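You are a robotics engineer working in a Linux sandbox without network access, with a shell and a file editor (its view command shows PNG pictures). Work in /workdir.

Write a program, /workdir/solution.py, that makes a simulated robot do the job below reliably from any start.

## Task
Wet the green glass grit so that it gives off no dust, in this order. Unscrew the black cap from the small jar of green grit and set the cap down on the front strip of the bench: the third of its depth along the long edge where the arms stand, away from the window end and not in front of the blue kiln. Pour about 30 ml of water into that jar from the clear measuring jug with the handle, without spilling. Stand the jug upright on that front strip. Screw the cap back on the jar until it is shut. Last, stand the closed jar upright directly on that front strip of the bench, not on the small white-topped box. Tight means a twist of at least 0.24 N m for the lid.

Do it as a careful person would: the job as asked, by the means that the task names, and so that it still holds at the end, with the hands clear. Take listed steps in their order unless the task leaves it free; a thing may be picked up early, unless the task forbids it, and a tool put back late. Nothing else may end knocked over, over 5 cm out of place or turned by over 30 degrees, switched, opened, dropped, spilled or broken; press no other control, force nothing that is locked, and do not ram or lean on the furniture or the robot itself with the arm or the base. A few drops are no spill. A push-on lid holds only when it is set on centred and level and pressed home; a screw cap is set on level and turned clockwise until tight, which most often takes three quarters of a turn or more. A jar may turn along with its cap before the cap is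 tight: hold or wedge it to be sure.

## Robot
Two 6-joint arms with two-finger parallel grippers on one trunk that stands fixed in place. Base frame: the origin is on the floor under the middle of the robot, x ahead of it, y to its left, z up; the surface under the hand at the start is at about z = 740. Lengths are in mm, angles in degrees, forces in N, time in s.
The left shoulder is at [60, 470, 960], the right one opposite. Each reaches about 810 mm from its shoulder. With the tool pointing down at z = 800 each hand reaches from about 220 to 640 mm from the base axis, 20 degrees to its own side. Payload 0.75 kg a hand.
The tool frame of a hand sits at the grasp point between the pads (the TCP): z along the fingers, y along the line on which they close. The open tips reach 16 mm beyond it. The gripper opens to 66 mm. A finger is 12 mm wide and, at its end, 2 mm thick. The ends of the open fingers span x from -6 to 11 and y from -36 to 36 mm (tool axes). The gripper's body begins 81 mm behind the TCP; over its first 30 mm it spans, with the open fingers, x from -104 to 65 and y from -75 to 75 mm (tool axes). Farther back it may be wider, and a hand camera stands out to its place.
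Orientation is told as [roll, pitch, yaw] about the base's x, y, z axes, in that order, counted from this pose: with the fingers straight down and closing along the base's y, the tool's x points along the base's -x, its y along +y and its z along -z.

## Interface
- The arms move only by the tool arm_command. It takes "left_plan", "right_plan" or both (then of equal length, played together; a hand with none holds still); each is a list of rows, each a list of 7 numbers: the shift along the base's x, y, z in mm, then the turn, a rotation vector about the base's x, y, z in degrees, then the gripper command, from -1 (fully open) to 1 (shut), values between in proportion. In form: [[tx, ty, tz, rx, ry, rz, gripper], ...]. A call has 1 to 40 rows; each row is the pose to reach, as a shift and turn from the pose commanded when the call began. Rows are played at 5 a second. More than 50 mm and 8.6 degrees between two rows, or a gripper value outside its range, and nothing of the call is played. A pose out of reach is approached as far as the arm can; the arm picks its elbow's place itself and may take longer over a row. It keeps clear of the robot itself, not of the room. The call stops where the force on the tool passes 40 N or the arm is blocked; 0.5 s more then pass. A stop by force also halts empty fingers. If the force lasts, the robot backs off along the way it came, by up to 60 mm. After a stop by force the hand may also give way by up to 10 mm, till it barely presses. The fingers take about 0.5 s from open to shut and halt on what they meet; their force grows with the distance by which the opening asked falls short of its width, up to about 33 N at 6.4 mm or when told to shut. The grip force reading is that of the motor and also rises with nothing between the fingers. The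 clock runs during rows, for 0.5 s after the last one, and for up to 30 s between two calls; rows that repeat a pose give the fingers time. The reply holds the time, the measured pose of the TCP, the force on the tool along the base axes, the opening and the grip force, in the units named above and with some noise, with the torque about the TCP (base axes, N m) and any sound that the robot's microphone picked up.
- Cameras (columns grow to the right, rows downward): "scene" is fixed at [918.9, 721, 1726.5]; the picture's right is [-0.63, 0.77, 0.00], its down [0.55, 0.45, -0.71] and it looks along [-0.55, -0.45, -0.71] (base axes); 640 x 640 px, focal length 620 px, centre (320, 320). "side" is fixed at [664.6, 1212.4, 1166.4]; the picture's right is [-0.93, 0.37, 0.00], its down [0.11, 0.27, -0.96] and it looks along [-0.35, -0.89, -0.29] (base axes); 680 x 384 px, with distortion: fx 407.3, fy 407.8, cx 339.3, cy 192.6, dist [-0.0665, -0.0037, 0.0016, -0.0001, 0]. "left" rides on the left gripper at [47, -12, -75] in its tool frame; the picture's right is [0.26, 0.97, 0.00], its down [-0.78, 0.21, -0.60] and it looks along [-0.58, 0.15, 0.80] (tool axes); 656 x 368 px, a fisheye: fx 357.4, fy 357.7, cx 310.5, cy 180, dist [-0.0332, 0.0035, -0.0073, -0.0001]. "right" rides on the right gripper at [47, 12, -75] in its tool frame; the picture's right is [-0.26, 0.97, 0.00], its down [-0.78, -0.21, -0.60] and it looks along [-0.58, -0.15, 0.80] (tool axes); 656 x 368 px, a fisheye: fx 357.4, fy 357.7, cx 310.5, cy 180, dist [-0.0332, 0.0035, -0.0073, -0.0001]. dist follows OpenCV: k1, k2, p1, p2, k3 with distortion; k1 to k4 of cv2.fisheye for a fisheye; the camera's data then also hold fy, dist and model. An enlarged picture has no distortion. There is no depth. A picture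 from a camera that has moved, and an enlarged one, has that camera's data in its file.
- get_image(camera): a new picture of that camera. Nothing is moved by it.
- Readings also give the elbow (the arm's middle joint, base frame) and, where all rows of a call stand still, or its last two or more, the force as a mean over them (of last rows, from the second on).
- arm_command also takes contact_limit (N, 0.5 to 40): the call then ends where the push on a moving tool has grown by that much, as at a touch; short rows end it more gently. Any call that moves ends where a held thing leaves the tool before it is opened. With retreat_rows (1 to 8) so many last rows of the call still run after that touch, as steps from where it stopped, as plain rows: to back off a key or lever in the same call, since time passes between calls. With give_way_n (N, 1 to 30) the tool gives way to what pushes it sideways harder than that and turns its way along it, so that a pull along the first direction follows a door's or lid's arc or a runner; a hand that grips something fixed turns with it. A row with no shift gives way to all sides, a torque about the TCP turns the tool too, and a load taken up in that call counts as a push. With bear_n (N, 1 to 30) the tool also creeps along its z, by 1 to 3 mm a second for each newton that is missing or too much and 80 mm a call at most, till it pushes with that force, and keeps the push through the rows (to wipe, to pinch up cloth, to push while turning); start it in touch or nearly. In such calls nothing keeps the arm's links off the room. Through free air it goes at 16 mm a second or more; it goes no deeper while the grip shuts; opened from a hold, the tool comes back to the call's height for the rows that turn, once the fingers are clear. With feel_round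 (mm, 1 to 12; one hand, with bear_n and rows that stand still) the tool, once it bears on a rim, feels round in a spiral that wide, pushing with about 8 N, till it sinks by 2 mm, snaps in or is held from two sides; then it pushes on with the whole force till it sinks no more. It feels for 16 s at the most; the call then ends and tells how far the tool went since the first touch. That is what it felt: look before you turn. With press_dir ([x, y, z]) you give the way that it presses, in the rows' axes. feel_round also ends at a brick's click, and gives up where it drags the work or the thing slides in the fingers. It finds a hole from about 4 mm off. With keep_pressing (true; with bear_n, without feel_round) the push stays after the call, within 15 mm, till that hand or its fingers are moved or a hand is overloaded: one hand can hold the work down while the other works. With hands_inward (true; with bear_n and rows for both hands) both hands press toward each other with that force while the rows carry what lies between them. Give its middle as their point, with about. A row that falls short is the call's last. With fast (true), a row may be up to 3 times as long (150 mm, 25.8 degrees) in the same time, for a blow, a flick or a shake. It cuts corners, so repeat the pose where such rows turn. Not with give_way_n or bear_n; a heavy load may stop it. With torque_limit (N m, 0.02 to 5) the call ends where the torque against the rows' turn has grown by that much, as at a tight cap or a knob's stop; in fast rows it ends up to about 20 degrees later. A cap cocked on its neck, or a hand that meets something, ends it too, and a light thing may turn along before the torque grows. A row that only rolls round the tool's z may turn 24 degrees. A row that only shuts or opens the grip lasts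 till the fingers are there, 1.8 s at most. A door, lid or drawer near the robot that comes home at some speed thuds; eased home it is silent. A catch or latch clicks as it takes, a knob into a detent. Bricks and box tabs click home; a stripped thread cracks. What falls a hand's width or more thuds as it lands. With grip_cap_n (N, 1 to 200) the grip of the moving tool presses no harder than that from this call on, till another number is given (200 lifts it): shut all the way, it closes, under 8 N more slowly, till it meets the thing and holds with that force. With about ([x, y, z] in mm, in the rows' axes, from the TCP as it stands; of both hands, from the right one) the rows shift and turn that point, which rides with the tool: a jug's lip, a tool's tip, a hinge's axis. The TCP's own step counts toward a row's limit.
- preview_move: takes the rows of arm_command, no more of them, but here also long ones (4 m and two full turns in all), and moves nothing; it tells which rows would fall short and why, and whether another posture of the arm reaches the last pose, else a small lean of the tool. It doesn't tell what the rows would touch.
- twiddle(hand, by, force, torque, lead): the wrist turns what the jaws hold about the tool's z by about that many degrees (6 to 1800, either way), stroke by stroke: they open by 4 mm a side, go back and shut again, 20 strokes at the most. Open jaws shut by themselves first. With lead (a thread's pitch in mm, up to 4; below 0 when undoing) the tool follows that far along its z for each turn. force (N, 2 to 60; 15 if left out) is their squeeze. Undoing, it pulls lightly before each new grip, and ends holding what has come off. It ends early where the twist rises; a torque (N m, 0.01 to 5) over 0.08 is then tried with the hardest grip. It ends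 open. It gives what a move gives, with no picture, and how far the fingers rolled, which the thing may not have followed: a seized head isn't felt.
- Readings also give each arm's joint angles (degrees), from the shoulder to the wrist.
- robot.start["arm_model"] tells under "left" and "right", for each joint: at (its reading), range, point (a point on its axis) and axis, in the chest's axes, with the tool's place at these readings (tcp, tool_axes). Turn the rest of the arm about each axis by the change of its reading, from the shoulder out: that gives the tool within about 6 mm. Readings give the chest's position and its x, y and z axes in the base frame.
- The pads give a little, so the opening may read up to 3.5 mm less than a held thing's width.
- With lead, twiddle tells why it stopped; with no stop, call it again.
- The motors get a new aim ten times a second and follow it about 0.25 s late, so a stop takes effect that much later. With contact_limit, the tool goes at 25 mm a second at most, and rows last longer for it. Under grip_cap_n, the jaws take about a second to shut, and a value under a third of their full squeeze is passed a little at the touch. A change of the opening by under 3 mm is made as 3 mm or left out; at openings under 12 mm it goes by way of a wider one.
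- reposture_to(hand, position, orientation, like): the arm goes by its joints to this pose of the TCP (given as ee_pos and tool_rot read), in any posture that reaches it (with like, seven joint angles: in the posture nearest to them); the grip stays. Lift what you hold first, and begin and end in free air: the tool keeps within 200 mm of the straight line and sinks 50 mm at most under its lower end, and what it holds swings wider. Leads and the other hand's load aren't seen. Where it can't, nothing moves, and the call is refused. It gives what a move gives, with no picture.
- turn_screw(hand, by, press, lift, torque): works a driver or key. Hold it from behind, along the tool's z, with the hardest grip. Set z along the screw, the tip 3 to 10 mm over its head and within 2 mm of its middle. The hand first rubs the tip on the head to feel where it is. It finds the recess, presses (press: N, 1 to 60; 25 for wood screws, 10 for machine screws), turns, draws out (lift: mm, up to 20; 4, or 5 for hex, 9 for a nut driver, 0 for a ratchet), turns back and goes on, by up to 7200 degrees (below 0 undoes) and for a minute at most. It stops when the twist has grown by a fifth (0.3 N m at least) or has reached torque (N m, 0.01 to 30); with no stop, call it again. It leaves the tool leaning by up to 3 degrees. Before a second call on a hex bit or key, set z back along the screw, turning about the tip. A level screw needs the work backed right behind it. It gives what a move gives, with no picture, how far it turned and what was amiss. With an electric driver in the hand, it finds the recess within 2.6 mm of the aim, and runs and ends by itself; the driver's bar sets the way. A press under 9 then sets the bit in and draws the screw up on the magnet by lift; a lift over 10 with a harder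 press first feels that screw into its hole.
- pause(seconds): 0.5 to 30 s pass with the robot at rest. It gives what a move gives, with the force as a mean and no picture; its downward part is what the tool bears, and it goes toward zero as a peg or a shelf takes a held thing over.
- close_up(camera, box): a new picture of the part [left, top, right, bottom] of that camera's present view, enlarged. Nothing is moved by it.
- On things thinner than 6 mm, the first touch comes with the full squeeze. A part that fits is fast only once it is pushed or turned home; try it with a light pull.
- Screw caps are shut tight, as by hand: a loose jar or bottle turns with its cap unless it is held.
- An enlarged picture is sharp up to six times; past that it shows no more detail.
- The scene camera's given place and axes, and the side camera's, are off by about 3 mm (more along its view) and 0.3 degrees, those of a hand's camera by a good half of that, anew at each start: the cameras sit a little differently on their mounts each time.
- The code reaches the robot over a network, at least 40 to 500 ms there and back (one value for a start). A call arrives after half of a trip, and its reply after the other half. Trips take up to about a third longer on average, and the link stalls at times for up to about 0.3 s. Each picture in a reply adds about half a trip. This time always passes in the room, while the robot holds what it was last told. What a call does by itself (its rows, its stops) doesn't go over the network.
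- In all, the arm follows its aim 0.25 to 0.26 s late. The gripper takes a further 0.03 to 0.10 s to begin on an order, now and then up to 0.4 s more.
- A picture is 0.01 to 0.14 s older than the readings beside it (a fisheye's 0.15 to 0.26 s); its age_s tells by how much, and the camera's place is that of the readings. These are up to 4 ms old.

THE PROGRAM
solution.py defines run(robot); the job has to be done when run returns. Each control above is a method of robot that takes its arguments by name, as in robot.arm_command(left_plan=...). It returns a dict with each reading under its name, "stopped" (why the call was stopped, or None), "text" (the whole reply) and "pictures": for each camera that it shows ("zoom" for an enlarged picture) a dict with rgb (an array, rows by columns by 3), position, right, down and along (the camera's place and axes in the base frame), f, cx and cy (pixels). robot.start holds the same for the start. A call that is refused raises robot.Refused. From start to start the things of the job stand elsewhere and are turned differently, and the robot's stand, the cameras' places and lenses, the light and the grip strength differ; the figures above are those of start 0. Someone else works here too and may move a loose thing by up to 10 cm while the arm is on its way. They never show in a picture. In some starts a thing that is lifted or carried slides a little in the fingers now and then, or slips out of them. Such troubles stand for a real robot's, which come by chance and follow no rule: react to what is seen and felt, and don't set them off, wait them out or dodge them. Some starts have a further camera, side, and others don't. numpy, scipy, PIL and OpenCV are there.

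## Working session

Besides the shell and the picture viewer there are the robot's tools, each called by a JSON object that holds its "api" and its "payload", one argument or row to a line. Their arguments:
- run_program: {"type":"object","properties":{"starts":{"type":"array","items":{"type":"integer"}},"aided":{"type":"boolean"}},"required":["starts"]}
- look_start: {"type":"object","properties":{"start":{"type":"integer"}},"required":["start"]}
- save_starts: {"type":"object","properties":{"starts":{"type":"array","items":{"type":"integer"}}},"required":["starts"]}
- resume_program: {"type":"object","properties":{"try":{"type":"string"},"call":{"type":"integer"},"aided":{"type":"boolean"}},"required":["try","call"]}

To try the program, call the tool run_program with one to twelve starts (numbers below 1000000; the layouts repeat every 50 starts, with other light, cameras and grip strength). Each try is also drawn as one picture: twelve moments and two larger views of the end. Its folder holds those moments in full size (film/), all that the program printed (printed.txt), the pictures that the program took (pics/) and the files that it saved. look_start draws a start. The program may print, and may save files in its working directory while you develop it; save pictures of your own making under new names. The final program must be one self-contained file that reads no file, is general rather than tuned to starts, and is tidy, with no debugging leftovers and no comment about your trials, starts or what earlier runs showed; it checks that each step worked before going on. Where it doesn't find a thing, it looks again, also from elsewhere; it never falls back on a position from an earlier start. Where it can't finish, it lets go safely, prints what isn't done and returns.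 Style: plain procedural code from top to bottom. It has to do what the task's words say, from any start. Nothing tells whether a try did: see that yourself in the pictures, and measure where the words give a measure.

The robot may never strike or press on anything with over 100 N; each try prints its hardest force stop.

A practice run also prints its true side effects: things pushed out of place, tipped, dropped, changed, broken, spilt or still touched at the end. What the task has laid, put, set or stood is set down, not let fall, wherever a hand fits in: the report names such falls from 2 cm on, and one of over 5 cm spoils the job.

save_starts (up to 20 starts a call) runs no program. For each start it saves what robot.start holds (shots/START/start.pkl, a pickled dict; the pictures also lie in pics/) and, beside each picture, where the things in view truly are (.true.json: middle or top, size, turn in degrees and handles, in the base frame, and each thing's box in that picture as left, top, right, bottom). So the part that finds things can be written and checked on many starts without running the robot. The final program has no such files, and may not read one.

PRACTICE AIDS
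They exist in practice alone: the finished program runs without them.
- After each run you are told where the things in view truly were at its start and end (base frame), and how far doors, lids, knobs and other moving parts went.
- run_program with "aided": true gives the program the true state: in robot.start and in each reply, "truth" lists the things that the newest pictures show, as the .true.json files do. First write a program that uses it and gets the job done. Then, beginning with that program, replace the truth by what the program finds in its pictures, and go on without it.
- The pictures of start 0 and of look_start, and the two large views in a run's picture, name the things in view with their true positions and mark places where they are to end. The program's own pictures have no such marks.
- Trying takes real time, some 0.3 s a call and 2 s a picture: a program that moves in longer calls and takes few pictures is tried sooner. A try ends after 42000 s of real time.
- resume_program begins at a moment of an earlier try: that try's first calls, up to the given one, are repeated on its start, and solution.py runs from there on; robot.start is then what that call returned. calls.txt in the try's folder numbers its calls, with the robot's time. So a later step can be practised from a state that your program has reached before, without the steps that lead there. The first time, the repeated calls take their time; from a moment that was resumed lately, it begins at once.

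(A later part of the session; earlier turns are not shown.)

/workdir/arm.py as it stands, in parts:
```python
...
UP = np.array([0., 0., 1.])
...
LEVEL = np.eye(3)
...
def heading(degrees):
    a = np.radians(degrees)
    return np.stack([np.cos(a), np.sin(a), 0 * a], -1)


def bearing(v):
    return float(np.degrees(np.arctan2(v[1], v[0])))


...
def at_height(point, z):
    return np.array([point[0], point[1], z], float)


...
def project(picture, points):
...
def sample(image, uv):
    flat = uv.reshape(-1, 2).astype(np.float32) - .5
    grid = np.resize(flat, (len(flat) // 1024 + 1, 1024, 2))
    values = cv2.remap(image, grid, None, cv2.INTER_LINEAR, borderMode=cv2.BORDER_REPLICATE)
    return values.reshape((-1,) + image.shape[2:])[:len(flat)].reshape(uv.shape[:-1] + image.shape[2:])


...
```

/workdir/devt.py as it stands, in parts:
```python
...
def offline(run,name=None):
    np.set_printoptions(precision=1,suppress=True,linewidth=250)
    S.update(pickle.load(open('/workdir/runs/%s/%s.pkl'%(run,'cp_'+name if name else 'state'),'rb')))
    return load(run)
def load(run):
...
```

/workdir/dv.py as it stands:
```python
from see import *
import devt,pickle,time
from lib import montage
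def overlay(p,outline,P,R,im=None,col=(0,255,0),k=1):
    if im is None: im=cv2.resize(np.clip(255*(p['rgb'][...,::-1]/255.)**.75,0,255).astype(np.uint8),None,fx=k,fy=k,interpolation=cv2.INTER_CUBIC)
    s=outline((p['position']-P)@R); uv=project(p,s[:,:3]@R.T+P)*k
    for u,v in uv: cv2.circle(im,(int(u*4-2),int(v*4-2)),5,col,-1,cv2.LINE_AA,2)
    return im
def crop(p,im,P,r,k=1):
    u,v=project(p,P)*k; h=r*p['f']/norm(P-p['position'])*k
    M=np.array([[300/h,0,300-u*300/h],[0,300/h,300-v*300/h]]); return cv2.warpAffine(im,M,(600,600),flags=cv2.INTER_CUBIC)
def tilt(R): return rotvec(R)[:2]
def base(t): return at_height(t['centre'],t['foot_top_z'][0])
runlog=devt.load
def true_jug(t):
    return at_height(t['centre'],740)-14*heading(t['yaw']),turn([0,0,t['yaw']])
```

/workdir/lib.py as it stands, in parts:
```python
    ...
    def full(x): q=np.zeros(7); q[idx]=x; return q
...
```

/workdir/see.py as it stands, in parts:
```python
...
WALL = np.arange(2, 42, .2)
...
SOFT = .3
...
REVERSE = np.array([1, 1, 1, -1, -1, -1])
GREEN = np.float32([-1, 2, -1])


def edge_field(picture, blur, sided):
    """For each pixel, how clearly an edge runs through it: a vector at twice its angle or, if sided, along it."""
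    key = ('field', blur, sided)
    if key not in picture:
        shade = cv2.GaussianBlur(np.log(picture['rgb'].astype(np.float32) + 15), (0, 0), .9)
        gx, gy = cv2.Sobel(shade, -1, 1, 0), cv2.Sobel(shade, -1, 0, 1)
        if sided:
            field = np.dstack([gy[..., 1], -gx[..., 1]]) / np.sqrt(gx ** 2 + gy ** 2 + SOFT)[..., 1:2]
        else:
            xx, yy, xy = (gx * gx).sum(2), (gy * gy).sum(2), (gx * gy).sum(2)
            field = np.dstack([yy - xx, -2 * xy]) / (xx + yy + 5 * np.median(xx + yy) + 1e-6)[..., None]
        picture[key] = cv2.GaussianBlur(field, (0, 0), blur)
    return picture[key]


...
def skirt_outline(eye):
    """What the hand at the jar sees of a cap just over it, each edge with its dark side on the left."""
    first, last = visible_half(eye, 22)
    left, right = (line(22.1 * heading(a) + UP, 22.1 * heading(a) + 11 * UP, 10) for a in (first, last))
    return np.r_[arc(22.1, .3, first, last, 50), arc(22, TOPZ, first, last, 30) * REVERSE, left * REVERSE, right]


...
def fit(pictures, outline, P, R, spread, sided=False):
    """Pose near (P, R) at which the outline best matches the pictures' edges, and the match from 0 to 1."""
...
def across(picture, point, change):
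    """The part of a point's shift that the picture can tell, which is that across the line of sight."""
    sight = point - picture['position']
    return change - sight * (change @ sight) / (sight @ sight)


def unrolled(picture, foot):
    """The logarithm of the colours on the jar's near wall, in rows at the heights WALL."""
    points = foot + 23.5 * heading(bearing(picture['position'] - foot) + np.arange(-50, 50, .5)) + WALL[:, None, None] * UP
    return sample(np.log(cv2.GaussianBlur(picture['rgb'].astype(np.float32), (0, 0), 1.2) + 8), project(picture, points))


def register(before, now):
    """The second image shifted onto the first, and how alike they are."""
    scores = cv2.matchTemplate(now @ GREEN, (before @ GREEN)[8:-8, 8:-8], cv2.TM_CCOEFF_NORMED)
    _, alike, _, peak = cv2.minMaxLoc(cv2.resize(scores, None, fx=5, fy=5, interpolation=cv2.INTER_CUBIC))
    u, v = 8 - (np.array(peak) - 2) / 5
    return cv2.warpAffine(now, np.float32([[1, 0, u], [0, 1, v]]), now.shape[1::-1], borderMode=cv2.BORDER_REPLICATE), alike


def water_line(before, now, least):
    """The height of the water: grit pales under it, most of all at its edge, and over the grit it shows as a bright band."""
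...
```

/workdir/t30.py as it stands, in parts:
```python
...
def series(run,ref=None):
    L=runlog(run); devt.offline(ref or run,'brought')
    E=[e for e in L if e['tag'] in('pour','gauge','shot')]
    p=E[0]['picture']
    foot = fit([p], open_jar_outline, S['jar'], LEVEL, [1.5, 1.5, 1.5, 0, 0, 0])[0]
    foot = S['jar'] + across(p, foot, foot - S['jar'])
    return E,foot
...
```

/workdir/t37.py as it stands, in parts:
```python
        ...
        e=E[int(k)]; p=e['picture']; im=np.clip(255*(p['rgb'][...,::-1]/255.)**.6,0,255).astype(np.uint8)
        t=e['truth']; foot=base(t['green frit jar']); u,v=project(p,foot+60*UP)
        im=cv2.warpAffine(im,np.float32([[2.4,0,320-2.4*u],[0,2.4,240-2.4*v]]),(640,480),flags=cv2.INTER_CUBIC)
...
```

```bash
cd /workdir; cat > t38.py <<'E'
from dv import *
import see, see_029 as old, sys, re
for a in sys.argv[1:]:
    if '=' in a: setattr(see,a.split('=')[0],float(a.split('=')[1]))
def skirt2(eye): return np.delete(skirt_outline(eye),np.s_[50:80],0)
for run in [a for a in sys.argv[1:] if '=' not in a]:
    L=devt.offline(run); E=[e for e in L if e['tag']=='cap_gap']
    print(run); prev=None
    for e in E:
        p=e['picture']; t=e['truth']
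        if 'lid' not in t: continue
        foot=base(t['green frit jar']); lid=np.subtract(t['lid']['centre'],foot)-[0,0,5.8]
        P,R=e['poses']['left']
        if prev is None: jar=at_height(P+3*R[:,2],806.5)
        else: jar=P+R@prev
        j0=jar
        jar,_,c=fit([p],near_collar_outline,jar,LEVEL,[2,2,1,0,0,0],True)
        if c>.4: prev=R.T@(jar-P)
        sp=1.5
        g=lid+[sp*.6,-sp*.6,1.5]
        rim,_,k=fit([p],skirt_outline,jar+g,LEVEL,[sp,sp,1.2,0,0,0],True)
        rim2,_,k2=fit([p],skirt2,jar+g,LEVEL,[sp,sp,1.2,0,0,0],True)
        jo=old.fit([p],old.near_collar_outline,jar,LEVEL,[.5,.5,.5,0,0,0])[0]
        ro=old.fit([p],old.skirt_outline,rim,LEVEL,[.7,.7,.7,0,0,0])[0]
        print(e['call'],'d',jar-j0,'gap',rim-jar,rim2-jar,'old',ro-jo,'true',lid,'%.2f %.2f %.2f'%(c,k,k2),'tilt',t['green frit jar']['tilt'])
E
python3 t38.py 027_start10 027_start11 027_start12 027_start13 027_start15
```

```text
027_start10
33 d [ 1.9 -0.   2.5] gap [-0.8  1.2 63.7] [-0.9  1.3 63.8] old [ 0.2  0.1 63.8] true [ 0.   0.  65.2] 0.26 0.52 0.50 tilt 0
56 d [ 1.1  0.9 -0. ] gap [-0.7 -0.6 75.2] [-0.6 -0.8 74.8] old [-0.4 -1.  74.3] true [ 0.   0.  74.2] 0.52 0.60 0.78 tilt 0
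72 d [ 2.9 -2.4  1.3] gap [-1.5  3.  65.7] [-1.2  3.  65.6] old [-2.   4.9 66.5] true [ 1.   0.  67.2] 0.30 0.34 0.28 tilt 0
97 d [ 0.6 -1.7 -2.4] gap [-1.4  2.2 71.8] [-1.4  2.3 71.8] old [-2.1  2.5 72. ] true [ 0.   0.  67.2] 0.31 0.57 0.70 tilt 0
118 d [-1.2  1.   2.5] gap [-0.1 -0.5 74.6] [-0.1 -0.7 74.3] old [-0.4 -0.3 74.5] true [ 0.  -1.  73.2] 0.54 0.57 0.76 tilt 1
134 d [-0.1  0.2  0.3] gap [ 0.3 -0.4 67.5] [ 0.4 -0.6 67.1] old [ 0.1 -0.3 67.6] true [ 0.   0.  67.2] 0.55 0.70 0.83 tilt 0
027_start11
51 d [-2.2 -0.7  2.5] gap [-0.7  1.8 64.1] [-0.7  1.7 62.7] old [ 0.2  0.3 63.9] true [ 0.   0.  64.2] 0.30 0.54 0.54 tilt 0
72 d [-3.7  2.   1.5] gap [-0.5 -1.7 76.8] [-0.5 -2.6 75.9] old [-0.8 -2.  76.8] true [-1.  -1.  76.2] 0.51 0.55 0.70 tilt 0
027_start12
33 d [-1.6  0.1  1.4] gap [-0.9  1.9 65. ] [-0.8  1.8 63.7] old [ 0.3  0.7 65.4] true [ 0.   0.  64.2] 0.30 0.54 0.53 tilt 0
54 d [-3.4  3.1  1.6] gap [ 0.2 -0.7 72.9] [ 0.2 -1.1 72.4] old [-0.3 -0.9 73.1] true [ 1.  -1.  72.2] 0.52 0.48 0.58 tilt 1
89 d [ 2.3 -2.8  2.3] gap [-0.4  4.3 82.6] [-0.4  4.4 82.6] old [-1.   5.1 83.3] true [-1.   4.  82.2] 0.65 0.47 0.59 tilt 0
91 d [-0.  -0.1  0. ] gap [ 0.3  1.3 76.4] [ 0.2  1.9 76.8] old [-0.1  0.6 75.9] true [ 0.  -1.  74.2] 0.65 0.54 0.65 tilt 0
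97 d [0.  0.2 0. ] gap [ 0.1  0.7 76.4] [ 0.   0.9 76.6] old [-0.3  1.3 77.1] true [ 0.  -2.  74.2] 0.65 0.55 0.67 tilt 1
99 d [-0.7  0.1  1.7] gap [ 0.5 -0.8 75.5] [ 0.9 -4.1 72.8] old [ 0.1 -1.9 74.8] true [ 1.  -2.  73.2] 0.65 0.44 0.60 tilt 0
107 d [-0.9  0.4 -0.2] gap [ 0.   1.  69.2] [ 0.3 -2.4 65.7] old [-0.4  0.3 68.6] true [ 1.  -1.  67.2] 0.58 0.45 0.54 tilt 1
109 d [0.1 0.7 0. ] gap [ 0.7 -0.4 66.7] [ 0.7 -0.7 66. ] old [ 0.8 -0.9 65.5] true [ 0.   0.  66.2] 0.63 0.52 0.68 tilt 0
110 d [-0.   0.   0.1] gap [ 0.7 -0.5 66.6] [ 0.8 -0.8 65.9] old [ 0.7 -0.8 65.7] true [ 0.   0.  66.2] 0.63 0.53 0.68 tilt 0
115 d [-0.9  1.5  0.7] gap [ 0.   0.8 67.8] [ 0.1 -0.3 66.5] old [ 0.   0.1 67. ] true [ 1.   0.  66.2] 0.52 0.45 0.52 tilt 1
120 d [ 0.1  0.1 -0.3] gap [ 0.  0. 67.] [ 0.1 -0.6 66.2] old [-0.2  0.9 68. ] true [ 0.   1.  66.2] 0.53 0.44 0.49 tilt 1
124 d [-0.2  0.7  1.7] gap [ 0.4 -0.5 66.1] [ 0.4 -0.9 65.5] old [-0.4 -0.6 66.1] true [ 0.   0.  66.2] 0.47 0.44 0.51 tilt 0
027_start13
49 d [-0.7 -0.1  2.5] gap [-0.6  1.6 64. ] [-0.6  1.6 62.7] old [-0.   0.2 64.2] true [ 0.   0.  64.2] 0.31 0.53 0.51 tilt 0
70 d [-2.7  3.3  1.9] gap [ 0.1 -2.  72.4] [ 0.1 -2.3 71.9] old [-0.2 -1.6 72.9] true [-1.  -1.  73.2] 0.53 0.61 0.77 tilt 0
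103 d [ 1.5 -2.2 -1.9] gap [-2.9 -0.3 80.4] [-2.9 -2.  78.9] old [-3.4 -1.  80. ] true [-3.  -1.  80.2] 0.55 0.49 0.67 tilt 0
105 d [-0.1 -0.1 -0.1] gap [-0.1 -1.6 76. ] [-0.2 -1.6 76.1] old [-0.6 -1.  76.7] true [ 0.  -1.  77.2] 0.56 0.55 0.75 tilt 0
110 d [0.2 0.6 0.1] gap [ 0.1 -0.2 67.8] [ 0.2 -0.7 67.1] old [-0.1 -0.1 67.9] true [ 0.   0.  68.2] 0.57 0.59 0.74 tilt 0
112 d [ 1.5 -3.4  2.5] gap [-1.6  4.1 65.5] [-1.6  4.1 65.5] old [-1.7  2.1 62.9] true [ 0.   1.  67.2] 0.34 0.50 0.50 tilt 1
113 d [ 1.6 -3.3  2.5] gap [-1.7  4.  65.5] [-1.7  4.  65.5] old [-1.8  2.2 63. ] true [ 0.   1.  67.2] 0.33 0.51 0.51 tilt 1
118 d [ 0.1 -1.2  2.1] gap [-0.9  0.7 63.8] [-0.8  0.7 63.7] old [ 0.1 -0.7 64.1] true [ 0.   0.  65.2] 0.26 0.59 0.62 tilt 1
123 d [ 0.1 -3.3 -2.1] gap [-1.   3.3 66.8] [-0.7  2.9 65.4] old [ 0.1  1.8 67. ] true [ 0.   1.  65.2] 0.29 0.49 0.51 tilt 1
143 d [ 1.6 -1.8  1.1] gap [-1.1  1.1 64. ] [-1.1  1.1 62.7] old [ 0.2 -0.3 64.3] true [ 0.   1.  64.2] 0.29 0.53 0.53 tilt 0
164 d [-0.  -0.3  0.2] gap [-0.3 -1.  73.9] [-0.2 -1.5 73.2] old [-0.7 -0.8 74.1] true [-1.  -1.  73.2] 0.59 0.58 0.76 tilt 0
195 d [ 0.3 -0.6 -1.7] gap [-2.3  0.2 81. ] [-2.1 -0.6 80.2] old [-2.4  0.1 81. ] true [-2.   0.  80.2] 0.56 0.52 0.71 tilt 0
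197 d [-0.  0.  0.] gap [-0.2 -2.  77.8] [-0.1 -2.6 77.1] old [-0.3 -2.3 77.5] true [ 0.  -2.  77.2] 0.56 0.55 0.74 tilt 0
205 d [-1.   0.6  0.3] gap [-0.  -0.2 67.7] [ 0.  -0.5 67.3] old [-0.2 -0.3 67.7] true [ 0.   0.  67.2] 0.53 0.56 0.67 tilt 1
207 d [ 2.6 -3.   2.5] gap [-1.1  3.2 64.6] [-1.1  3.3 64.6] old [-1.5  2.9 64. ] true [ 0.   0.  66.2] 0.34 0.50 0.54 tilt 1
208 d [ 2.6 -3.3  2.5] gap [-1.4  3.4 65.4] [-0.5  2.9 65.7] old [-0.1  2.2 62.4] true [ 0.   0.  67.2] 0.34 0.20 0.23 tilt 1
213 d [ 1.8 -3.1 -0.3] gap [-1.3  2.9 66.8] [-1.2  2.7 66.4] old [ 0.1  1.3 67.2] true [ 0.   0.  65.2] 0.27 0.55 0.60 tilt 0
218 d [ 1.8 -3.9 -1.8] gap [-1.1  3.  66.9] [-1.   2.9 65.1] old [-0.   2.  67.6] true [ 0.   0.  64.2] 0.30 0.42 0.48 tilt 0
223 d [ 0.6 -1.2  2.4] gap [-0.5  1.6 63.9] [-0.6  1.4 62.7] old [ 0.3  0.5 62.4] true [ 0.   0.  64.2] 0.30 0.37 0.42 tilt 1
227 d [ 0.5 -1.3  1.6] gap [-0.5  1.8 64.6] [-0.5  1.4 62.7] old [-0.   0.1 64.3] true [ 0.   0.  64.2] 0.30 0.34 0.41 tilt 1
027_start15
36 d [ 1.8 -1.4  0.9] gap [-1.8  2.8 66.5] [-1.7  2.5 64.3] old [-0.4  1.2 66.2] true [ 0.   0.  64.2] 0.28 0.54 0.57 tilt 0
57 d [-1.   2.7  2.2] gap [-0.6 -0.1 75.2] [-0.5 -0.7 74.5] old [-0.7 -0.2 75.1] true [-2.  -1.  74.2] 0.58 0.55 0.71 tilt 0
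92 d [-0.3 -0.6 -0. ] gap [-4.2 -3.2 78.1] [-4.1 -3.6 77.6] old [-4.2 -3.4 77.8] true [-4.  -3.  77.2] 0.54 0.51 0.69 tilt 0
94 d [ 0.  -0.  -0.2] gap [-2.1 -1.  76.2] [-2.  -1.4 75.7] old [-2.1 -1.3 75.7] true [-2.  -1.  76.2] 0.57 0.57 0.74 tilt 0
98 d [ 0.6  0.4 -0.2] gap [ 0.1  0.  67.9] [ 0.1 -0.3 67.4] old [ 0.  -0.3 67.4] true [ 0.   0.  67.2] 0.56 0.55 0.69 tilt 1
100 d [ 1.4 -3.2  2.5] gap [-2.1  3.4 65.4] [-1.8  3.2 65.6] old [-0.4  3.  63.2] true [ 0.   0.  67.2] 0.32 0.23 0.26 tilt 1
101 d [ 1.5 -3.2  2.5] gap [-2.1  3.4 65.4] [-1.9  3.1 65.6] old [-0.3  2.7 62.8] true [ 0.   0.  67.2] 0.32 0.25 0.27 tilt 1
106 d [-0.  -1.3  1.9] gap [-0.   1.8 64.2] [ 0.   1.7 63.9] old [ 0.6  0.2 64.7] true [ 0.   1.  65.2] 0.25 0.54 0.57 tilt 1
111 d [ 0.4 -0.5  2.5] gap [-0.5  1.  62.7] [-1.9  2.1 62.8] old [ 0.2  0.2 60.1] true [ 0.   0.  64.2] 0.27 0.47 0.38 tilt 1
116 d [ 0.6 -0.4  2.5] gap [-0.7  1.8 63.6] [-0.7  1.7 63.7] old [-0.2  0.5 60.7] true [ 0.   1.  65.2] 0.34 0.40 0.46 tilt 1
120 d [ 0.4 -0.4  2.5] gap [-0.5  1.2 62.7] [-0.6  1.2 62.7] old [-0.3  0.7 61. ] true [ 0.   1.  64.2] 0.33 0.45 0.48 tilt 1
```

```bash
cd /workdir; cat >> see.py <<'E'


def slit(picture, foot):
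    """How clearly light shows between the jar's collar and a cap that is nearly down."""
    points = foot + 22 * heading(bearing(picture['position'] - foot) + np.arange(-40, 40, 1.5))
    shade = np.log(picture['rgb'][..., 1].astype(np.float32) + 15)
    rows = sample(shade, project(picture, points + np.arange(59.5, 72, .25)[:, None, None] * UP))
    return float(np.clip(np.minimum(rows[10:-10] - rows[:-20], rows[10:-10] - rows[20:]), -.1, .5).mean(1).max())
E
cat > t39.py <<'E'
from dv import *
import see, sys
for run in sys.argv[1:]:
    L=devt.offline(run); E=[e for e in L if e['tag']=='cap_gap']
    print(run); prev=None
    for e in E:
        p=e['picture']; t=e['truth']
        if 'lid' not in t: continue
        foot=base(t['green frit jar']); lid=np.subtract(t['lid']['centre'],foot)-[0,0,5.8]
        P,R=e['poses']['left']
        jar=at_height(P+3*R[:,2],806.5) if prev is None else P+R@prev
        j,_,c=fit([p],near_collar_outline,jar,LEVEL,[2,2,1,0,0,0] if lid[2]>70 else [1,1,.7,0,0,0],True)
        if c>.42: prev=R.T@(j-P); jar=j
        if lid[2]<70: print(e['call'],'true',lid[2].round(1),'c %.2f'%c,'slit',' '.join('%.2f'%slit(p,jar+d) for d in ([0,0,0],[0,2,0],[0,-2,0],[2,0,0],[-2,0,0])))
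E
python3 t39.py 027_start10 027_start11 027_start12 027_start13 027_start15 027_start3 027_start5 027_start6 027_start8 027_start9
```

```text
027_start10
33 true 65.2 c 0.42 slit -0.03 0.06 -0.03 -0.02 -0.01
72 true 67.2 c 0.45 slit 0.38 0.29 0.32 0.25 0.24
97 true 67.2 c 0.49 slit 0.42 0.34 0.38 0.30 0.30
134 true 67.2 c 0.55 slit 0.40 0.35 0.37 0.31 0.30
027_start11
51 true 64.2 c 0.29 slit -0.02 0.01 -0.02 -0.02 0.18
027_start12
33 true 64.2 c 0.30 slit -0.02 -0.02 -0.01 -0.01 -0.01
107 true 67.2 c 0.58 slit 0.34 0.31 0.35 0.32 0.27
109 true 66.2 c 0.63 slit 0.35 0.28 0.34 0.22 0.24
110 true 66.2 c 0.63 slit 0.34 0.28 0.33 0.21 0.22
115 true 66.2 c 0.52 slit 0.31 0.26 0.30 0.20 0.21
120 true 66.2 c 0.53 slit 0.28 0.21 0.29 0.15 0.20
124 true 66.2 c 0.47 slit 0.28 0.24 0.27 0.17 0.19
027_start13
49 true 64.2 c 0.32 slit -0.02 -0.02 -0.02 -0.02 -0.02
110 true 68.2 c 0.57 slit 0.43 0.36 0.43 0.29 0.29
112 true 67.2 c 0.54 slit 0.34 0.29 0.32 0.20 0.22
113 true 67.2 c 0.54 slit 0.34 0.29 0.33 0.19 0.22
118 true 65.2 c 0.49 slit 0.16 0.12 0.18 0.07 0.08
123 true 65.2 c 0.29 slit 0.15 0.07 -0.03 -0.03 -0.04
143 true 64.2 c 0.29 slit -0.00 0.05 -0.03 0.01 -0.02
205 true 67.2 c 0.53 slit 0.34 0.26 0.35 0.18 0.25
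207 true 66.2 c 0.50 slit 0.28 0.24 0.27 0.16 0.16
208 true 67.2 c 0.51 slit 0.30 0.24 0.28 0.17 0.18
213 true 65.2 c 0.46 slit 0.13 0.09 0.14 0.05 0.03
218 true 64.2 c 0.29 slit 0.15 0.05 -0.02 -0.03 -0.03
223 true 64.2 c 0.29 slit 0.12 0.01 -0.02 -0.03 -0.03
227 true 64.2 c 0.30 slit 0.11 0.02 -0.02 -0.02 -0.01
027_start15
36 true 64.2 c 0.28 slit 0.05 0.08 -0.02 -0.02 -0.01
98 true 67.2 c 0.56 slit 0.40 0.33 0.37 0.26 0.26
100 true 67.2 c 0.54 slit 0.31 0.27 0.28 0.19 0.19
101 true 67.2 c 0.54 slit 0.32 0.27 0.28 0.20 0.20
106 true 65.2 c 0.49 slit 0.08 0.07 0.09 0.03 0.03
111 true 64.2 c 0.29 slit 0.18 0.08 -0.02 -0.03 -0.03
116 true 65.2 c 0.32 slit 0.15 0.07 -0.03 -0.03 -0.01
120 true 64.2 c 0.31 slit 0.20 0.08 -0.02 -0.03 -0.01
027_start3
56 true 64.2 c 0.54 slit 0.10 0.01 -0.02 -0.01 -0.01
027_start5
49 true 64.2 c 0.29 slit 0.05 0.02 -0.01 -0.01 0.01
027_start6
34 true 64.2 c 0.47 slit 0.08 -0.00 -0.01 -0.01 -0.02
027_start8
33 true 64.2 c 0.26 slit -0.02 0.06 -0.02 -0.01 -0.02
027_start9
33 true 64.2 c 0.43 slit 0.07 0.01 -0.02 -0.02 -0.03
```

```bash
cd /workdir; python3 - <<'E'
s=open('see.py').read()
s=s.replace("""            field = np.dstack([gy[..., 1], -gx[..., 1]]) / np.sqrt(gx ** 2 + gy ** 2 + SOFT)[..., 1:2]
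""","""            gx, gy = gx @ NOT_BLACK, gy @ NOT_BLACK
            field = np.dstack([gy, -gx]) / np.sqrt(gx ** 2 + gy ** 2 + SOFT)[..., None]
""")
s=s.replace("GREEN = np.float32([-1, 2, -1])\n","GREEN = np.float32([-1, 2, -1])\nNOT_BLACK = np.float32([-.5, 2, -.5])\n")
s=s.replace("shade = np.log(picture['rgb'][..., 1].astype(np.float32) + 15)\n    rows","shade = np.log(picture['rgb'].astype(np.float32) + 15) @ NOT_BLACK\n    rows")
open('see.py','w').write(s)
E
python3 t39.py 027_start10 027_start11 027_start12 027_start13 027_start15 027_start3 027_start5 027_start6 027_start8 027_start9; python3 t38.py 027_start12 027_start15 | cut -c1-150
```

```text
027_start10
33 true 65.2 c 0.44 slit 0.09 -0.04 -0.02 -0.02 -0.03
72 true 67.2 c 0.51 slit 0.40 0.33 0.38 0.31 0.30
97 true 67.2 c 0.56 slit 0.42 0.36 0.40 0.33 0.32
134 true 67.2 c 0.60 slit 0.41 0.36 0.40 0.34 0.33
027_start11
51 true 64.2 c 0.29 slit -0.02 0.00 -0.01 -0.02 0.17
027_start12
33 true 64.2 c 0.30 slit -0.02 -0.02 -0.01 -0.01 -0.01
107 true 67.2 c 0.62 slit 0.35 0.32 0.36 0.34 0.28
109 true 66.2 c 0.67 slit 0.37 0.30 0.37 0.26 0.26
110 true 66.2 c 0.66 slit 0.37 0.30 0.36 0.25 0.26
115 true 66.2 c 0.55 slit 0.34 0.29 0.34 0.24 0.24
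120 true 66.2 c 0.56 slit 0.32 0.25 0.33 0.21 0.23
124 true 66.2 c 0.49 slit 0.31 0.26 0.31 0.22 0.22
027_start13
49 true 64.2 c 0.32 slit -0.02 -0.03 -0.01 -0.01 -0.03
110 true 68.2 c 0.62 slit 0.43 0.37 0.44 0.32 0.32
112 true 67.2 c 0.58 slit 0.37 0.32 0.36 0.25 0.26
113 true 67.2 c 0.58 slit 0.37 0.32 0.37 0.25 0.26
118 true 65.2 c 0.52 slit 0.19 0.16 0.21 0.10 0.11
123 true 65.2 c 0.29 slit 0.13 0.05 -0.03 -0.03 -0.04
143 true 64.2 c 0.41 slit -0.03 0.06 -0.04 -0.02 -0.03
205 true 67.2 c 0.59 slit 0.37 0.31 0.40 0.23 0.30
207 true 66.2 c 0.55 slit 0.33 0.29 0.32 0.22 0.21
208 true 67.2 c 0.56 slit 0.33 0.28 0.32 0.22 0.22
213 true 65.2 c 0.50 slit 0.18 0.15 0.19 0.10 0.07
218 true 64.2 c 0.30 slit 0.12 0.02 -0.02 -0.03 -0.04
223 true 64.2 c 0.43 slit 0.10 0.01 -0.02 -0.04 -0.04
227 true 64.2 c 0.30 slit 0.13 0.03 -0.02 -0.03 -0.03
027_start15
36 true 64.2 c 0.29 slit 0.02 0.05 -0.02 -0.02 -0.02
98 true 67.2 c 0.61 slit 0.41 0.35 0.40 0.30 0.30
100 true 67.2 c 0.58 slit 0.35 0.30 0.32 0.24 0.22
101 true 67.2 c 0.58 slit 0.35 0.30 0.32 0.25 0.23
106 true 65.2 c 0.52 slit 0.12 0.11 0.13 0.06 0.05
111 true 64.2 c 0.29 slit 0.17 0.05 -0.02 -0.03 -0.04
116 true 65.2 c 0.44 slit 0.15 0.04 -0.02 -0.03 -0.03
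120 true 64.2 c 0.29 slit 0.17 0.04 -0.02 -0.03 -0.02
027_start3
56 true 64.2 c 0.56 slit 0.10 0.01 -0.01 -0.00 -0.00
027_start5
49 true 64.2 c 0.42 slit 0.04 0.03 -0.01 -0.01 -0.01
027_start6
34 true 64.2 c 0.50 slit 0.07 0.00 -0.02 -0.02 -0.02
027_start8
33 true 64.2 c 0.27 slit -0.02 0.04 -0.02 -0.02 -0.02
027_start9
33 true 64.2 c 0.45 slit 0.05 -0.00 -0.01 -0.02 -0.03
027_start12
33 d [-1.7  0.4  2. ] gap [-0.8  1.6 64.4] [-0.7  1.6 63.3] old [ 0.3  0.4 64.8] true [ 0.   0.  64.2] 0.30 0.56 0.55 tilt 0
54 d [-3.3  3.1  1.5] gap [ 0.1 -0.8 72.8] [ 0.1 -1.  72.5] old [-0.3 -0.6 73.4] true [ 1.  -1.  72.2] 0.59 0.49 0.59 tilt 1
89 d [ 2.2 -2.8  2.4] gap [-0.4  4.3 82.6] [-0.4  4.4 82.6] old [-1.   5.1 83.3] true [-1.   4.  82.2] 0.71 0.47 0.60 tilt 0
91 d [-0.  -0.1  0. ] gap [ 0.3  1.3 76.4] [ 0.2  1.9 76.8] old [-0.1  0.5 75.8] true [ 0.  -1.  74.2] 0.70 0.55 0.66 tilt 0
97 d [0.  0.3 0.1] gap [ 0.1  0.7 76.4] [ 0.   0.9 76.6] old [-0.3  1.3 77.1] true [ 0.  -2.  74.2] 0.71 0.56 0.68 tilt 1
99 d [-0.7  0.1  1.7] gap [ 0.4 -0.7 75.6] [ 0.8 -3.8 73. ] old [ 0.1 -1.7 74.9] true [ 1.  -2.  73.2] 0.72 0.45 0.60 tilt 0
107 d [-0.9  0.3 -0.3] gap [-0.   1.2 69.4] [ 0.3 -2.5 65.7] old [-0.4  0.4 68.7] true [ 1.  -1.  67.2] 0.62 0.46 0.55 tilt 1
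109 d [0.2 0.7 0. ] gap [ 0.6 -0.3 66.9] [ 0.7 -0.7 66.1] old [ 0.8 -0.9 65.5] true [ 0.   0.  66.2] 0.67 0.54 0.70 tilt 0
110 d [-0.   0.   0.1] gap [ 0.7 -0.5 66.7] [ 0.8 -0.8 66. ] old [ 0.7 -0.8 65.7] true [ 0.   0.  66.2] 0.66 0.55 0.70 tilt 0
115 d [-0.9  1.5  0.6] gap [ 0.   0.8 67.9] [ 0.1 -0.4 66.5] old [-0.   0.1 67. ] true [ 1.   0.  66.2] 0.55 0.47 0.54 tilt 1
120 d [ 0.1 -0.  -0.4] gap [-0.   0.2 67.4] [ 0.  -0.5 66.5] old [-0.2  1.1 68.3] true [ 0.   1.  66.2] 0.56 0.46 0.52 tilt 1
124 d [-0.1  0.6  1.5] gap [ 0.3 -0.3 66.5] [ 0.3 -0.7 65.9] old [-0.4 -0.7 66. ] true [ 0.   0.  66.2] 0.49 0.45 0.52 tilt 0
027_start15
36 d [ 1.8 -1.4  0.9] gap [-1.8  2.8 66.6] [-1.7  2.6 64.4] old [-0.5  1.3 66.4] true [ 0.   0.  64.2] 0.29 0.54 0.58 tilt 0
57 d [-1.   2.7  2.3] gap [-0.6 -0.1 75.1] [-0.5 -0.7 74.4] old [-0.7 -0.1 75.1] true [-2.  -1.  74.2] 0.65 0.56 0.72 tilt 0
92 d [-0.3 -0.6 -0.1] gap [-4.2 -3.2 78.1] [-4.1 -3.6 77.6] old [-4.2 -3.4 77.8] true [-4.  -3.  77.2] 0.61 0.52 0.70 tilt 0
94 d [ 0.  -0.  -0.2] gap [-2.1 -1.  76.2] [-2.  -1.4 75.7] old [-2.1 -1.3 75.7] true [-2.  -1.  76.2] 0.63 0.57 0.74 tilt 0
98 d [ 0.6  0.4 -0.3] gap [ 0.   0.1 68. ] [ 0.  -0.1 67.7] old [-0.1  0.2 68.1] true [ 0.   0.  67.2] 0.61 0.56 0.69 tilt 1
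100 d [ 1.4 -3.2  2.5] gap [ 0.   2.2 65.7] [-2.   3.3 65.5] old [-0.5  3.  63.3] true [ 0.   0.  67.2] 0.33 0.15 0.26 tilt 1
101 d [ 1.8 -3.6  2. ] gap [-2.2  3.4 65.4] [-0.8  2.8 65.7] old [-0.5  2.8 63. ] true [ 0.   0.  67.2] 0.32 0.27 0.24 tilt 1
106 d [-0.2 -1.1  1.8] gap [ 0.   1.7 64.5] [ 0.2  1.6 64.1] old [ 0.5  0.2 64.9] true [ 0.   1.  65.2] 0.26 0.55 0.58 tilt 1
111 d [ 0.3 -0.5  2.5] gap [-0.4  1.  62.8] [-1.9  2.2 63. ] old [ 0.2  0.3 60.2] true [ 0.   0.  64.2] 0.27 0.48 0.39 tilt 1
116 d [ 0.6 -0.4  2.5] gap [-0.7  1.8 63.6] [-0.7  1.7 63.7] old [-0.2  0.4 60.6] true [ 0.   1.  65.2] 0.34 0.42 0.48 tilt 1
120 d [ 0.4 -0.4  2.5] gap [-0.5  1.3 62.7] [-0.6  1.3 62.7] old [-0.3  0.6 61. ] true [ 0.   1.  64.2] 0.33 0.46 0.50 tilt 1
```

```bash
cd /workdir; cat t35.py; echo ------; cat t34.py; echo -----; cat t30.py; python3 t35.py 027_start3 027_start5 027_start6 027_start8 027_start9 028_start6 029_start6 2>&1 | cut -c1-400
```

```text
from dv import *
import t30,job,re
D={}
for run,ref in [('026_start2',0),('026_start4',0),('027_start3',0),('027_start5',0),('027_start6',0),('027_start8',0),('027_start9',0),('028_start6','027_start6')]:
    E,foot=t30.series(run,ref); devt.offline(run,None if ref else 'poured'); before=unrolled(E[0]['picture'],foot)
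    T={int(l.split()[0]):float(l.split()[1]) for l in open('runs/%s/calls.txt'%run) if l[0].isdigit()}
    rows=[]
    for e in E[1:]:
        now,c=register(before,unrolled(e['picture'],foot)); q=np.array(e['now']['left_joint angles'])[JOINTS]
        rows.append((e['now']['t'],T.get(e['call'],e['now']['t']),job.spout_place(q)[3],e['truth']['measuring jug']['tilt'],water_line(before,now,2.4),e['picture'].get('age_s',0)))
    D[run]=np.array(rows); print(run); print(np.array2string(D[run][-16:].T,precision=1,max_line_width=200))
pickle.dump(D,open('flow.pkl','wb'))
------
from dv import *
import sys,t30
W=np.arange(1,44,.2)
def wall(picture, foot):
    points = foot + 23.5 * heading(bearing(picture['position'] - foot) + np.arange(-50, 50, .5)) + W[:, None, None] * UP
    colour = np.log(cv2.GaussianBlur(picture['rgb'].astype(np.float32), (0, 0), 1.2) + 8)
    return sample(colour, project(picture, points))
G=np.float32([-1,2,-1])
def reg(before, now):
    scores = cv2.matchTemplate(now@G, (before@G)[8:-8, 8:-8], cv2.TM_CCOEFF_NORMED)
    _, alike, _, peak = cv2.minMaxLoc(cv2.resize(scores, None, fx=5, fy=5, interpolation=cv2.INTER_CUBIC))
    u, v = 8 - (np.array(peak) - 2) / 5
    return cv2.warpAffine(now, np.float32([[1, 0, u], [0, 1, v]]), now.shape[1::-1], borderMode=cv2.BORDER_REPLICATE), alike
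def profiles(before,now):
    b,n=before@G,now@G
    green = b - np.percentile(b[W<25], 10)
    weight = np.clip(green, 0, .5) ** 2
    paled = (np.clip((b - n) / np.maximum(green, .15), -.1, .7) * weight).sum(1) / (weight.sum(1) + 2)
    d=(now-before).mean(2); d-=np.median(d[W>24])
    up=np.roll(cv2.blur(d,(1,7)),-20,0); 
    band=np.percentile(d-up,[30,50],axis=1)
    return paled,band,d
if __name__=='__main__':
    rows=[]
    for run,ref,sl in [('027_start5',0,slice(-9,None)),('027_start9',0,slice(-9,None)),('027_start8',0,slice(-9,None)),('028_start6','027_start6',slice(-9,None))]:
        E,foot=t30.series(run,ref); before=wall(E[0]['picture'],foot); ims=[]
        for e in E[sl]:
            now,c=reg(before,wall(e['picture'],foot)); paled,band,d=profiles(before,now)
            im=np.ascontiguousarray(cv2.resize(np.clip(110+300*(now-before),0,255).astype(np.uint8)[::-1,:,::-1],(130,344)))
            pl=np.full((344,90,3),40,np.uint8)
            for z in range(5,44,5): y=int(344-(z-1)*8); pl[y]=90; cv2.putText(pl,str(z),(70,y),0,.4,(255,255,255),1)
            for a in (0,.25,.5): pl[:,int(10+a*140)]=90
            for pr,col in ((paled*(W<27),(0,255,255)),(band[0]*(W>20),(0,0,255)),(band[1]*(W>20),(255,160,0))): cv2.polylines(pl,[np.int32(np.c_[10+pr*140,344-(W-1)*8])],False,col,1)
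            im=np.hstack([im,pl]); cv2.putText(im,'%.1f %.2f'%(e['now']['t'],c),(2,12),0,.45,(0,255,0),1); ims.append(im)
        ims+=[0*ims[0]]*(9-len(ims)); rows.append(np.hstack(ims))
    cv2.imwrite('view/a.png',np.vstack(rows))
-----
from dv import *
import sys
ZS=np.arange(0,48,.125)
def unroll(p,foot,zs=ZS,an=np.arange(-60,60,.4)):
    points = foot + 23.5 * heading(bearing(p['position'] - foot) + an) + zs[:, None, None] * UP
    return sample(p['rgb'].astype(np.float32), project(p, points))
def series(run,ref=None):
    L=runlog(run); devt.offline(ref or run,'brought')
    E=[e for e in L if e['tag'] in('pour','gauge','shot')]
    p=E[0]['picture']
    foot = fit([p], open_jar_outline, S['jar'], LEVEL, [1.5, 1.5, 1.5, 0, 0, 0])[0]
    foot = S['jar'] + across(p, foot, foot - S['jar'])
    return E,foot
def show(u,t):
    im=np.ascontiguousarray(np.clip(255*(u[::-1,:,::-1]/255)**.7,0,255).astype(np.uint8))
    for z in range(5,48,5):
        v=int((48-z)*8); im[v,::8]=(0,255,255); cv2.putText(im,str(z),(2,v-2),0,.4,(0,255,255),1)
    cv2.putText(im,t,(30,14),0,.45,(0,255,255),1); return im
if __name__=='__main__':
    ims=[]
    for run,ref in [('026_start2',0),('026_start4',0),('027_start3',0),('027_start5',0),('027_start6',0),('027_start8',0),('027_start9',0),('028_start6','027_start6')]:
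        E,foot=series(run,ref)
        a,b=unroll(E[0]['picture'],foot),unroll(E[-1]['picture'],foot)
        d=np.clip(110+300*(np.log(cv2.GaussianBlur(b,(0,0),1.5)+8)-np.log(cv2.GaussianBlur(a,(0,0),1.5)+8)),0,255)
        ims.append(np.vstack([show(a,run),show(b,'after'),show(d,'diff')]))
    cv2.imwrite('view/a.png',cv2.resize(np.hstack(ims),None,fx=.82,fy=1))
026_start2
[[143.  144.1 145.4 146.5 147.6 148.7 149.9 151.  152.1 153.3 154.4 155.8 157.2 158.6 159.8 163. ]
 [143.1 144.2 145.5 146.6 147.7 148.8 150.1 151.2 152.3 153.5 154.6 156.  157.3 158.7 159.9 163.2]
 [ 62.1  63.2  64.5  65.8  66.6  67.6  69.6  70.4  71.3  73.   73.1  73.1  73.1  73.1  73.8  69.9]
 [ 62.   63.   64.   65.   66.   67.   69.   70.   71.   73.   73.   73.   73.   73.   73.   69. ]
 [  2.4   2.4   2.4   2.4   2.4   2.4   2.4   2.4   3.2   4.6  10.   13.8  15.8  16.6  18.   22. ]
 [  0.2   0.2   0.2   0.2   0.2   0.2   0.2   0.2   0.2   0.2   0.2   0.2   0.2   0.2   0.2   0.2]]
026_start4
[[135.7 136.7 137.6 138.5 139.5 140.4 141.4 142.3 143.3 144.5 145.7 148.7 149.7 150.6 151.7 154.7]
 [135.8 136.7 137.7 138.6 139.6 140.5 141.4 142.4 143.3 144.6 145.8 148.8 149.8 150.7 151.7 154.8]
 [ 62.3  62.4  65.1  65.4  66.6  68.3  69.3  70.1  71.5  71.5  71.5  67.7  70.4  71.3  71.7  67.5]
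 [ 61.   61.   64.   64.   66.   67.   68.   69.   71.   71.   71.   67.   70.   70.   71.   67. ]
 [  2.4   2.4   2.4   2.4   2.4   3.4   3.2   3.2   6.   12.4  16.2  17.4  17.4  17.4  18.6  19.8]
 [  0.2   0.2   0.2   0.2   0.2   0.2   0.2   0.2   0.2   0.2   0.2   0.2   0.2   0.2   0.2   0.2]]
027_start3
[[206.2 207.5 208.9 210.2 211.5 212.9 214.2 215.6 216.9 218.2 219.5 220.9 222.3 223.7 225.  226.8]
 [206.2 207.6 208.9 210.3 211.6 213.  214.3 215.6 217.  218.3 219.6 220.9 222.4 223.8 225.1 226.9]
 [ 67.5  68.7  69.5  70.3  71.5  72.4  72.7  73.2  74.2  74.5  75.   75.4  75.5  75.5  72.   72. ]
 [ 65.   66.   67.   68.   69.   70.   70.   71.   72.   72.   73.   73.   73.   73.   69.   69. ]
 [  2.4   2.4   2.4   2.4   2.4   4.8   5.2   6.2   6.8   9.2  13.4  15.6  18.8  19.6  20.8  20.8]
 [  0.2   0.2   0.2   0.2   0.2   0.2   0.2   0.2   0.2   0.2   0.2   0.2   0.2   0.2   0.2   0.2]]
027_start5
[[192.6 193.9 195.2 196.4 197.7 199.  200.3 201.6 202.8 204.1 205.4 206.7 208.1 209.4 210.8 212.5]
 [192.7 193.9 195.2 196.5 197.8 199.1 200.3 201.6 202.9 204.2 205.5 206.8 208.1 209.5 210.8 212.5]
 [ 66.1  68.1  68.7  69.7  70.3  71.1  71.   71.8  72.7  73.1  73.5  74.1  74.1  74.1  70.2  70.1]
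 [ 65.   67.   68.   69.   69.   70.   70.   71.   72.   72.   73.   73.   73.   73.   69.   69. ]
 [  2.4   2.4   2.4   4.4   6.    8.6  11.6  11.6  15.6  22.8  25.8  26.6  31.2  31.   29.6  29.4]
 [  0.2   0.2   0.2   0.2   0.2   0.2   0.2   0.2   0.2   0.2   0.2   0.2   0.2   0.2   0.2   0.2]]
027_start6
[[169.9 171.2 172.7 174.  175.4 176.7 178.1 179.5 180.9 182.3 183.7 185.  186.5 187.9 189.3 191. ]
 [170.  171.3 172.8 174.1 175.5 176.8 178.2 179.6 181.  182.4 183.7 185.1 186.6 188.  189.4 191.1]
 [ 65.6  66.   67.2  68.1  69.3  69.8  70.5  70.9  71.8  72.2  72.6  72.8  72.9  73.   69.9  69.7]
 [ 64.   64.   65.   66.   67.   68.   68.   69.   69.   70.   70.   70.   70.   71.   67.   67. ]
 [  2.4   2.4   2.4   2.4   2.4   4.4   4.6   5.8   7.8  11.2  14.   15.8  18.4  32.   23.4  23.6]
 [  0.2   0.2   0.2   0.2   0.2   0.2   0.2   0.2   0.2   0.2   0.2   0.2   0.2   0.2   0.2   0.2]]
027_start8
[[223.4 225.8 228.4 230.8 233.1 235.4 237.7 240.1 242.5 244.9 247.2 249.7 252.2 254.6 257.  259.7]
 [223.9 226.3 228.9 231.3 233.5 235.9 238.3 240.6 243.1 245.4 247.8 250.2 252.7 255.1 257.4 260.2]
 [ 66.2  67.2  68.5  68.9  70.2  71.3  71.9  72.7  73.   73.4  74.   74.4  74.6  74.7  70.8  70.8]
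 [ 65.   66.   67.   67.   69.   70.   71.   71.   72.   72.   73.   73.   73.   73.   69.   69. ]
 [  2.4   2.4   2.4   2.4   2.4   2.4   4.6   6.    8.2  11.   15.2  18.4  36.8  23.4  23.4  23.4]
 [  0.2   0.2   0.2   0.2   0.2   0.2   0.2   0.2   0.2   0.2   0.2   0.2   0.2   0.2   0.2   0.2]]
027_start9
[[306.5 308.5 310.5 312.5 314.5 316.5 318.5 320.5 322.5 324.5 326.5 328.6 330.6 332.7 334.7 337.1]
 [306.9 308.9 310.9 312.9 314.9 316.9 318.9 320.9 322.9 324.9 326.9 328.9 331.  333.1 335.1 337.4]
 [ 64.   64.2  65.9  66.8  67.3  68.6  69.2  70.7  71.8  72.9  73.7  74.7  74.9  74.9  71.4  71.1]
 [ 63.   63.   65.   66.   66.   68.   68.   70.   71.   72.   73.   74.   74.   74.   70.   70. ]
 [  4.8   4.8   4.8   4.8   4.8   4.8   2.4   5.2   7.   10.6  18.8  26.2  29.8  31.2  29.4  29.4]
 [  0.3   0.2   0.2   0.2   0.2   0.2   0.2   0.2   0.3   0.2   0.2   0.2   0.3   0.2   0.3   0.2]]
028_start6
[[182.5 185.6 185.6 187.5 189.3]
 [182.5 185.7 185.8 187.6 189.4]
 [ 68.1  73.6  73.6  64.5  64.1]
 [ 69.   74.   74.   65.   65. ]
 [  2.4  27.2  28.4  35.4  35.4]
 [  0.2   0.2   0.2   0.2   0.2]]
```

```bash
cd /workdir; cat > t40.py <<'E'
from dv import *
import t30,job
D=[]
for run,ref,ids in [('026_start2',0,[-1]),('027_start3',0,[-3,-1]),('027_start5',0,[-7,-6,-1]),('027_start6',0,[-3,-1]),('027_start8',0,[-4,-1]),('027_start9',0,[-5,-1]),('028_start6','027_start6',[-1])]:
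    E,foot=t30.series(run,ref); devt.offline(run,None if ref else 'poured'); before=unrolled(E[0]['picture'],foot)
    for i in ids: D.append((run+str(i),before,register(before,unrolled(E[i]['picture'],foot))[0]))
L=devt.offline('029_start6'); E=[e for e in L if e['tag']=='jar_wall']
def wall(p):
    foot = fit([p], open_jar_outline, S['jar'], LEVEL, [1.5, 1.5, 1.5, 0, 0, 0])[0]
    return unrolled(p, S['jar'] + across(p, foot, foot - S['jar']))
before=wall(E[0]['picture'])
for e in E[2:]: D.append(('029 %d'%e['call'],before,register(before,wall(e['picture']))[0]))
pickle.dump(D,open('walls.pkl','wb'))
E
python3 t40.py
cat > t41.py <<'E'
from dv import *
import sys
D=pickle.load(open(sys.argv[1] if len(sys.argv)>1 else 'walls.pkl','rb')); ims=[]
for name,before,now in D:
    lighter = cv2.blur((now - before).mean(2), (1, 5))
    band = np.r_[np.clip(lighter[:-20] - lighter[20:], -.1, .3).mean(1),np.zeros(20)]
    ch=np.median(abs(now-before).max(2),1)
    im=np.ascontiguousarray(cv2.resize(np.clip(110+300*(now-before),0,255).astype(np.uint8)[::-1,:,::-1],(200,400)))
    pl=np.full((400,100,3),40,np.uint8)
    for z in range(5,42,5): y=int(400-(z-2)*10); pl[y]=90; cv2.putText(pl,str(z),(80,y),0,.4,(255,255,255),1)
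    for a in (0,.1,.2): pl[:,int(20+a*300)]=90
    for pr,col in ((band,(0,255,255)),(ch,(0,0,255))): cv2.polylines(pl,[np.int32(np.c_[20+pr*300,400-(WALL-2)*10])],False,col,1)
    l=water_line(before,now,2.4); pl[int(400-(l-2)*10),:20]=(0,255,0)
    im=np.hstack([im,pl]); cv2.putText(im,'%s %.1f'%(name,l),(2,14),0,.5,(0,255,0),1); ims.append(im)
ims+=[0*ims[0]]*(-len(ims)%6)
cv2.imwrite('view/a.png',np.vstack([np.hstack(ims[k:k+6]) for k in range(0,len(ims),6)]))
E
python3 t41.py
```

```text
(no output)
```

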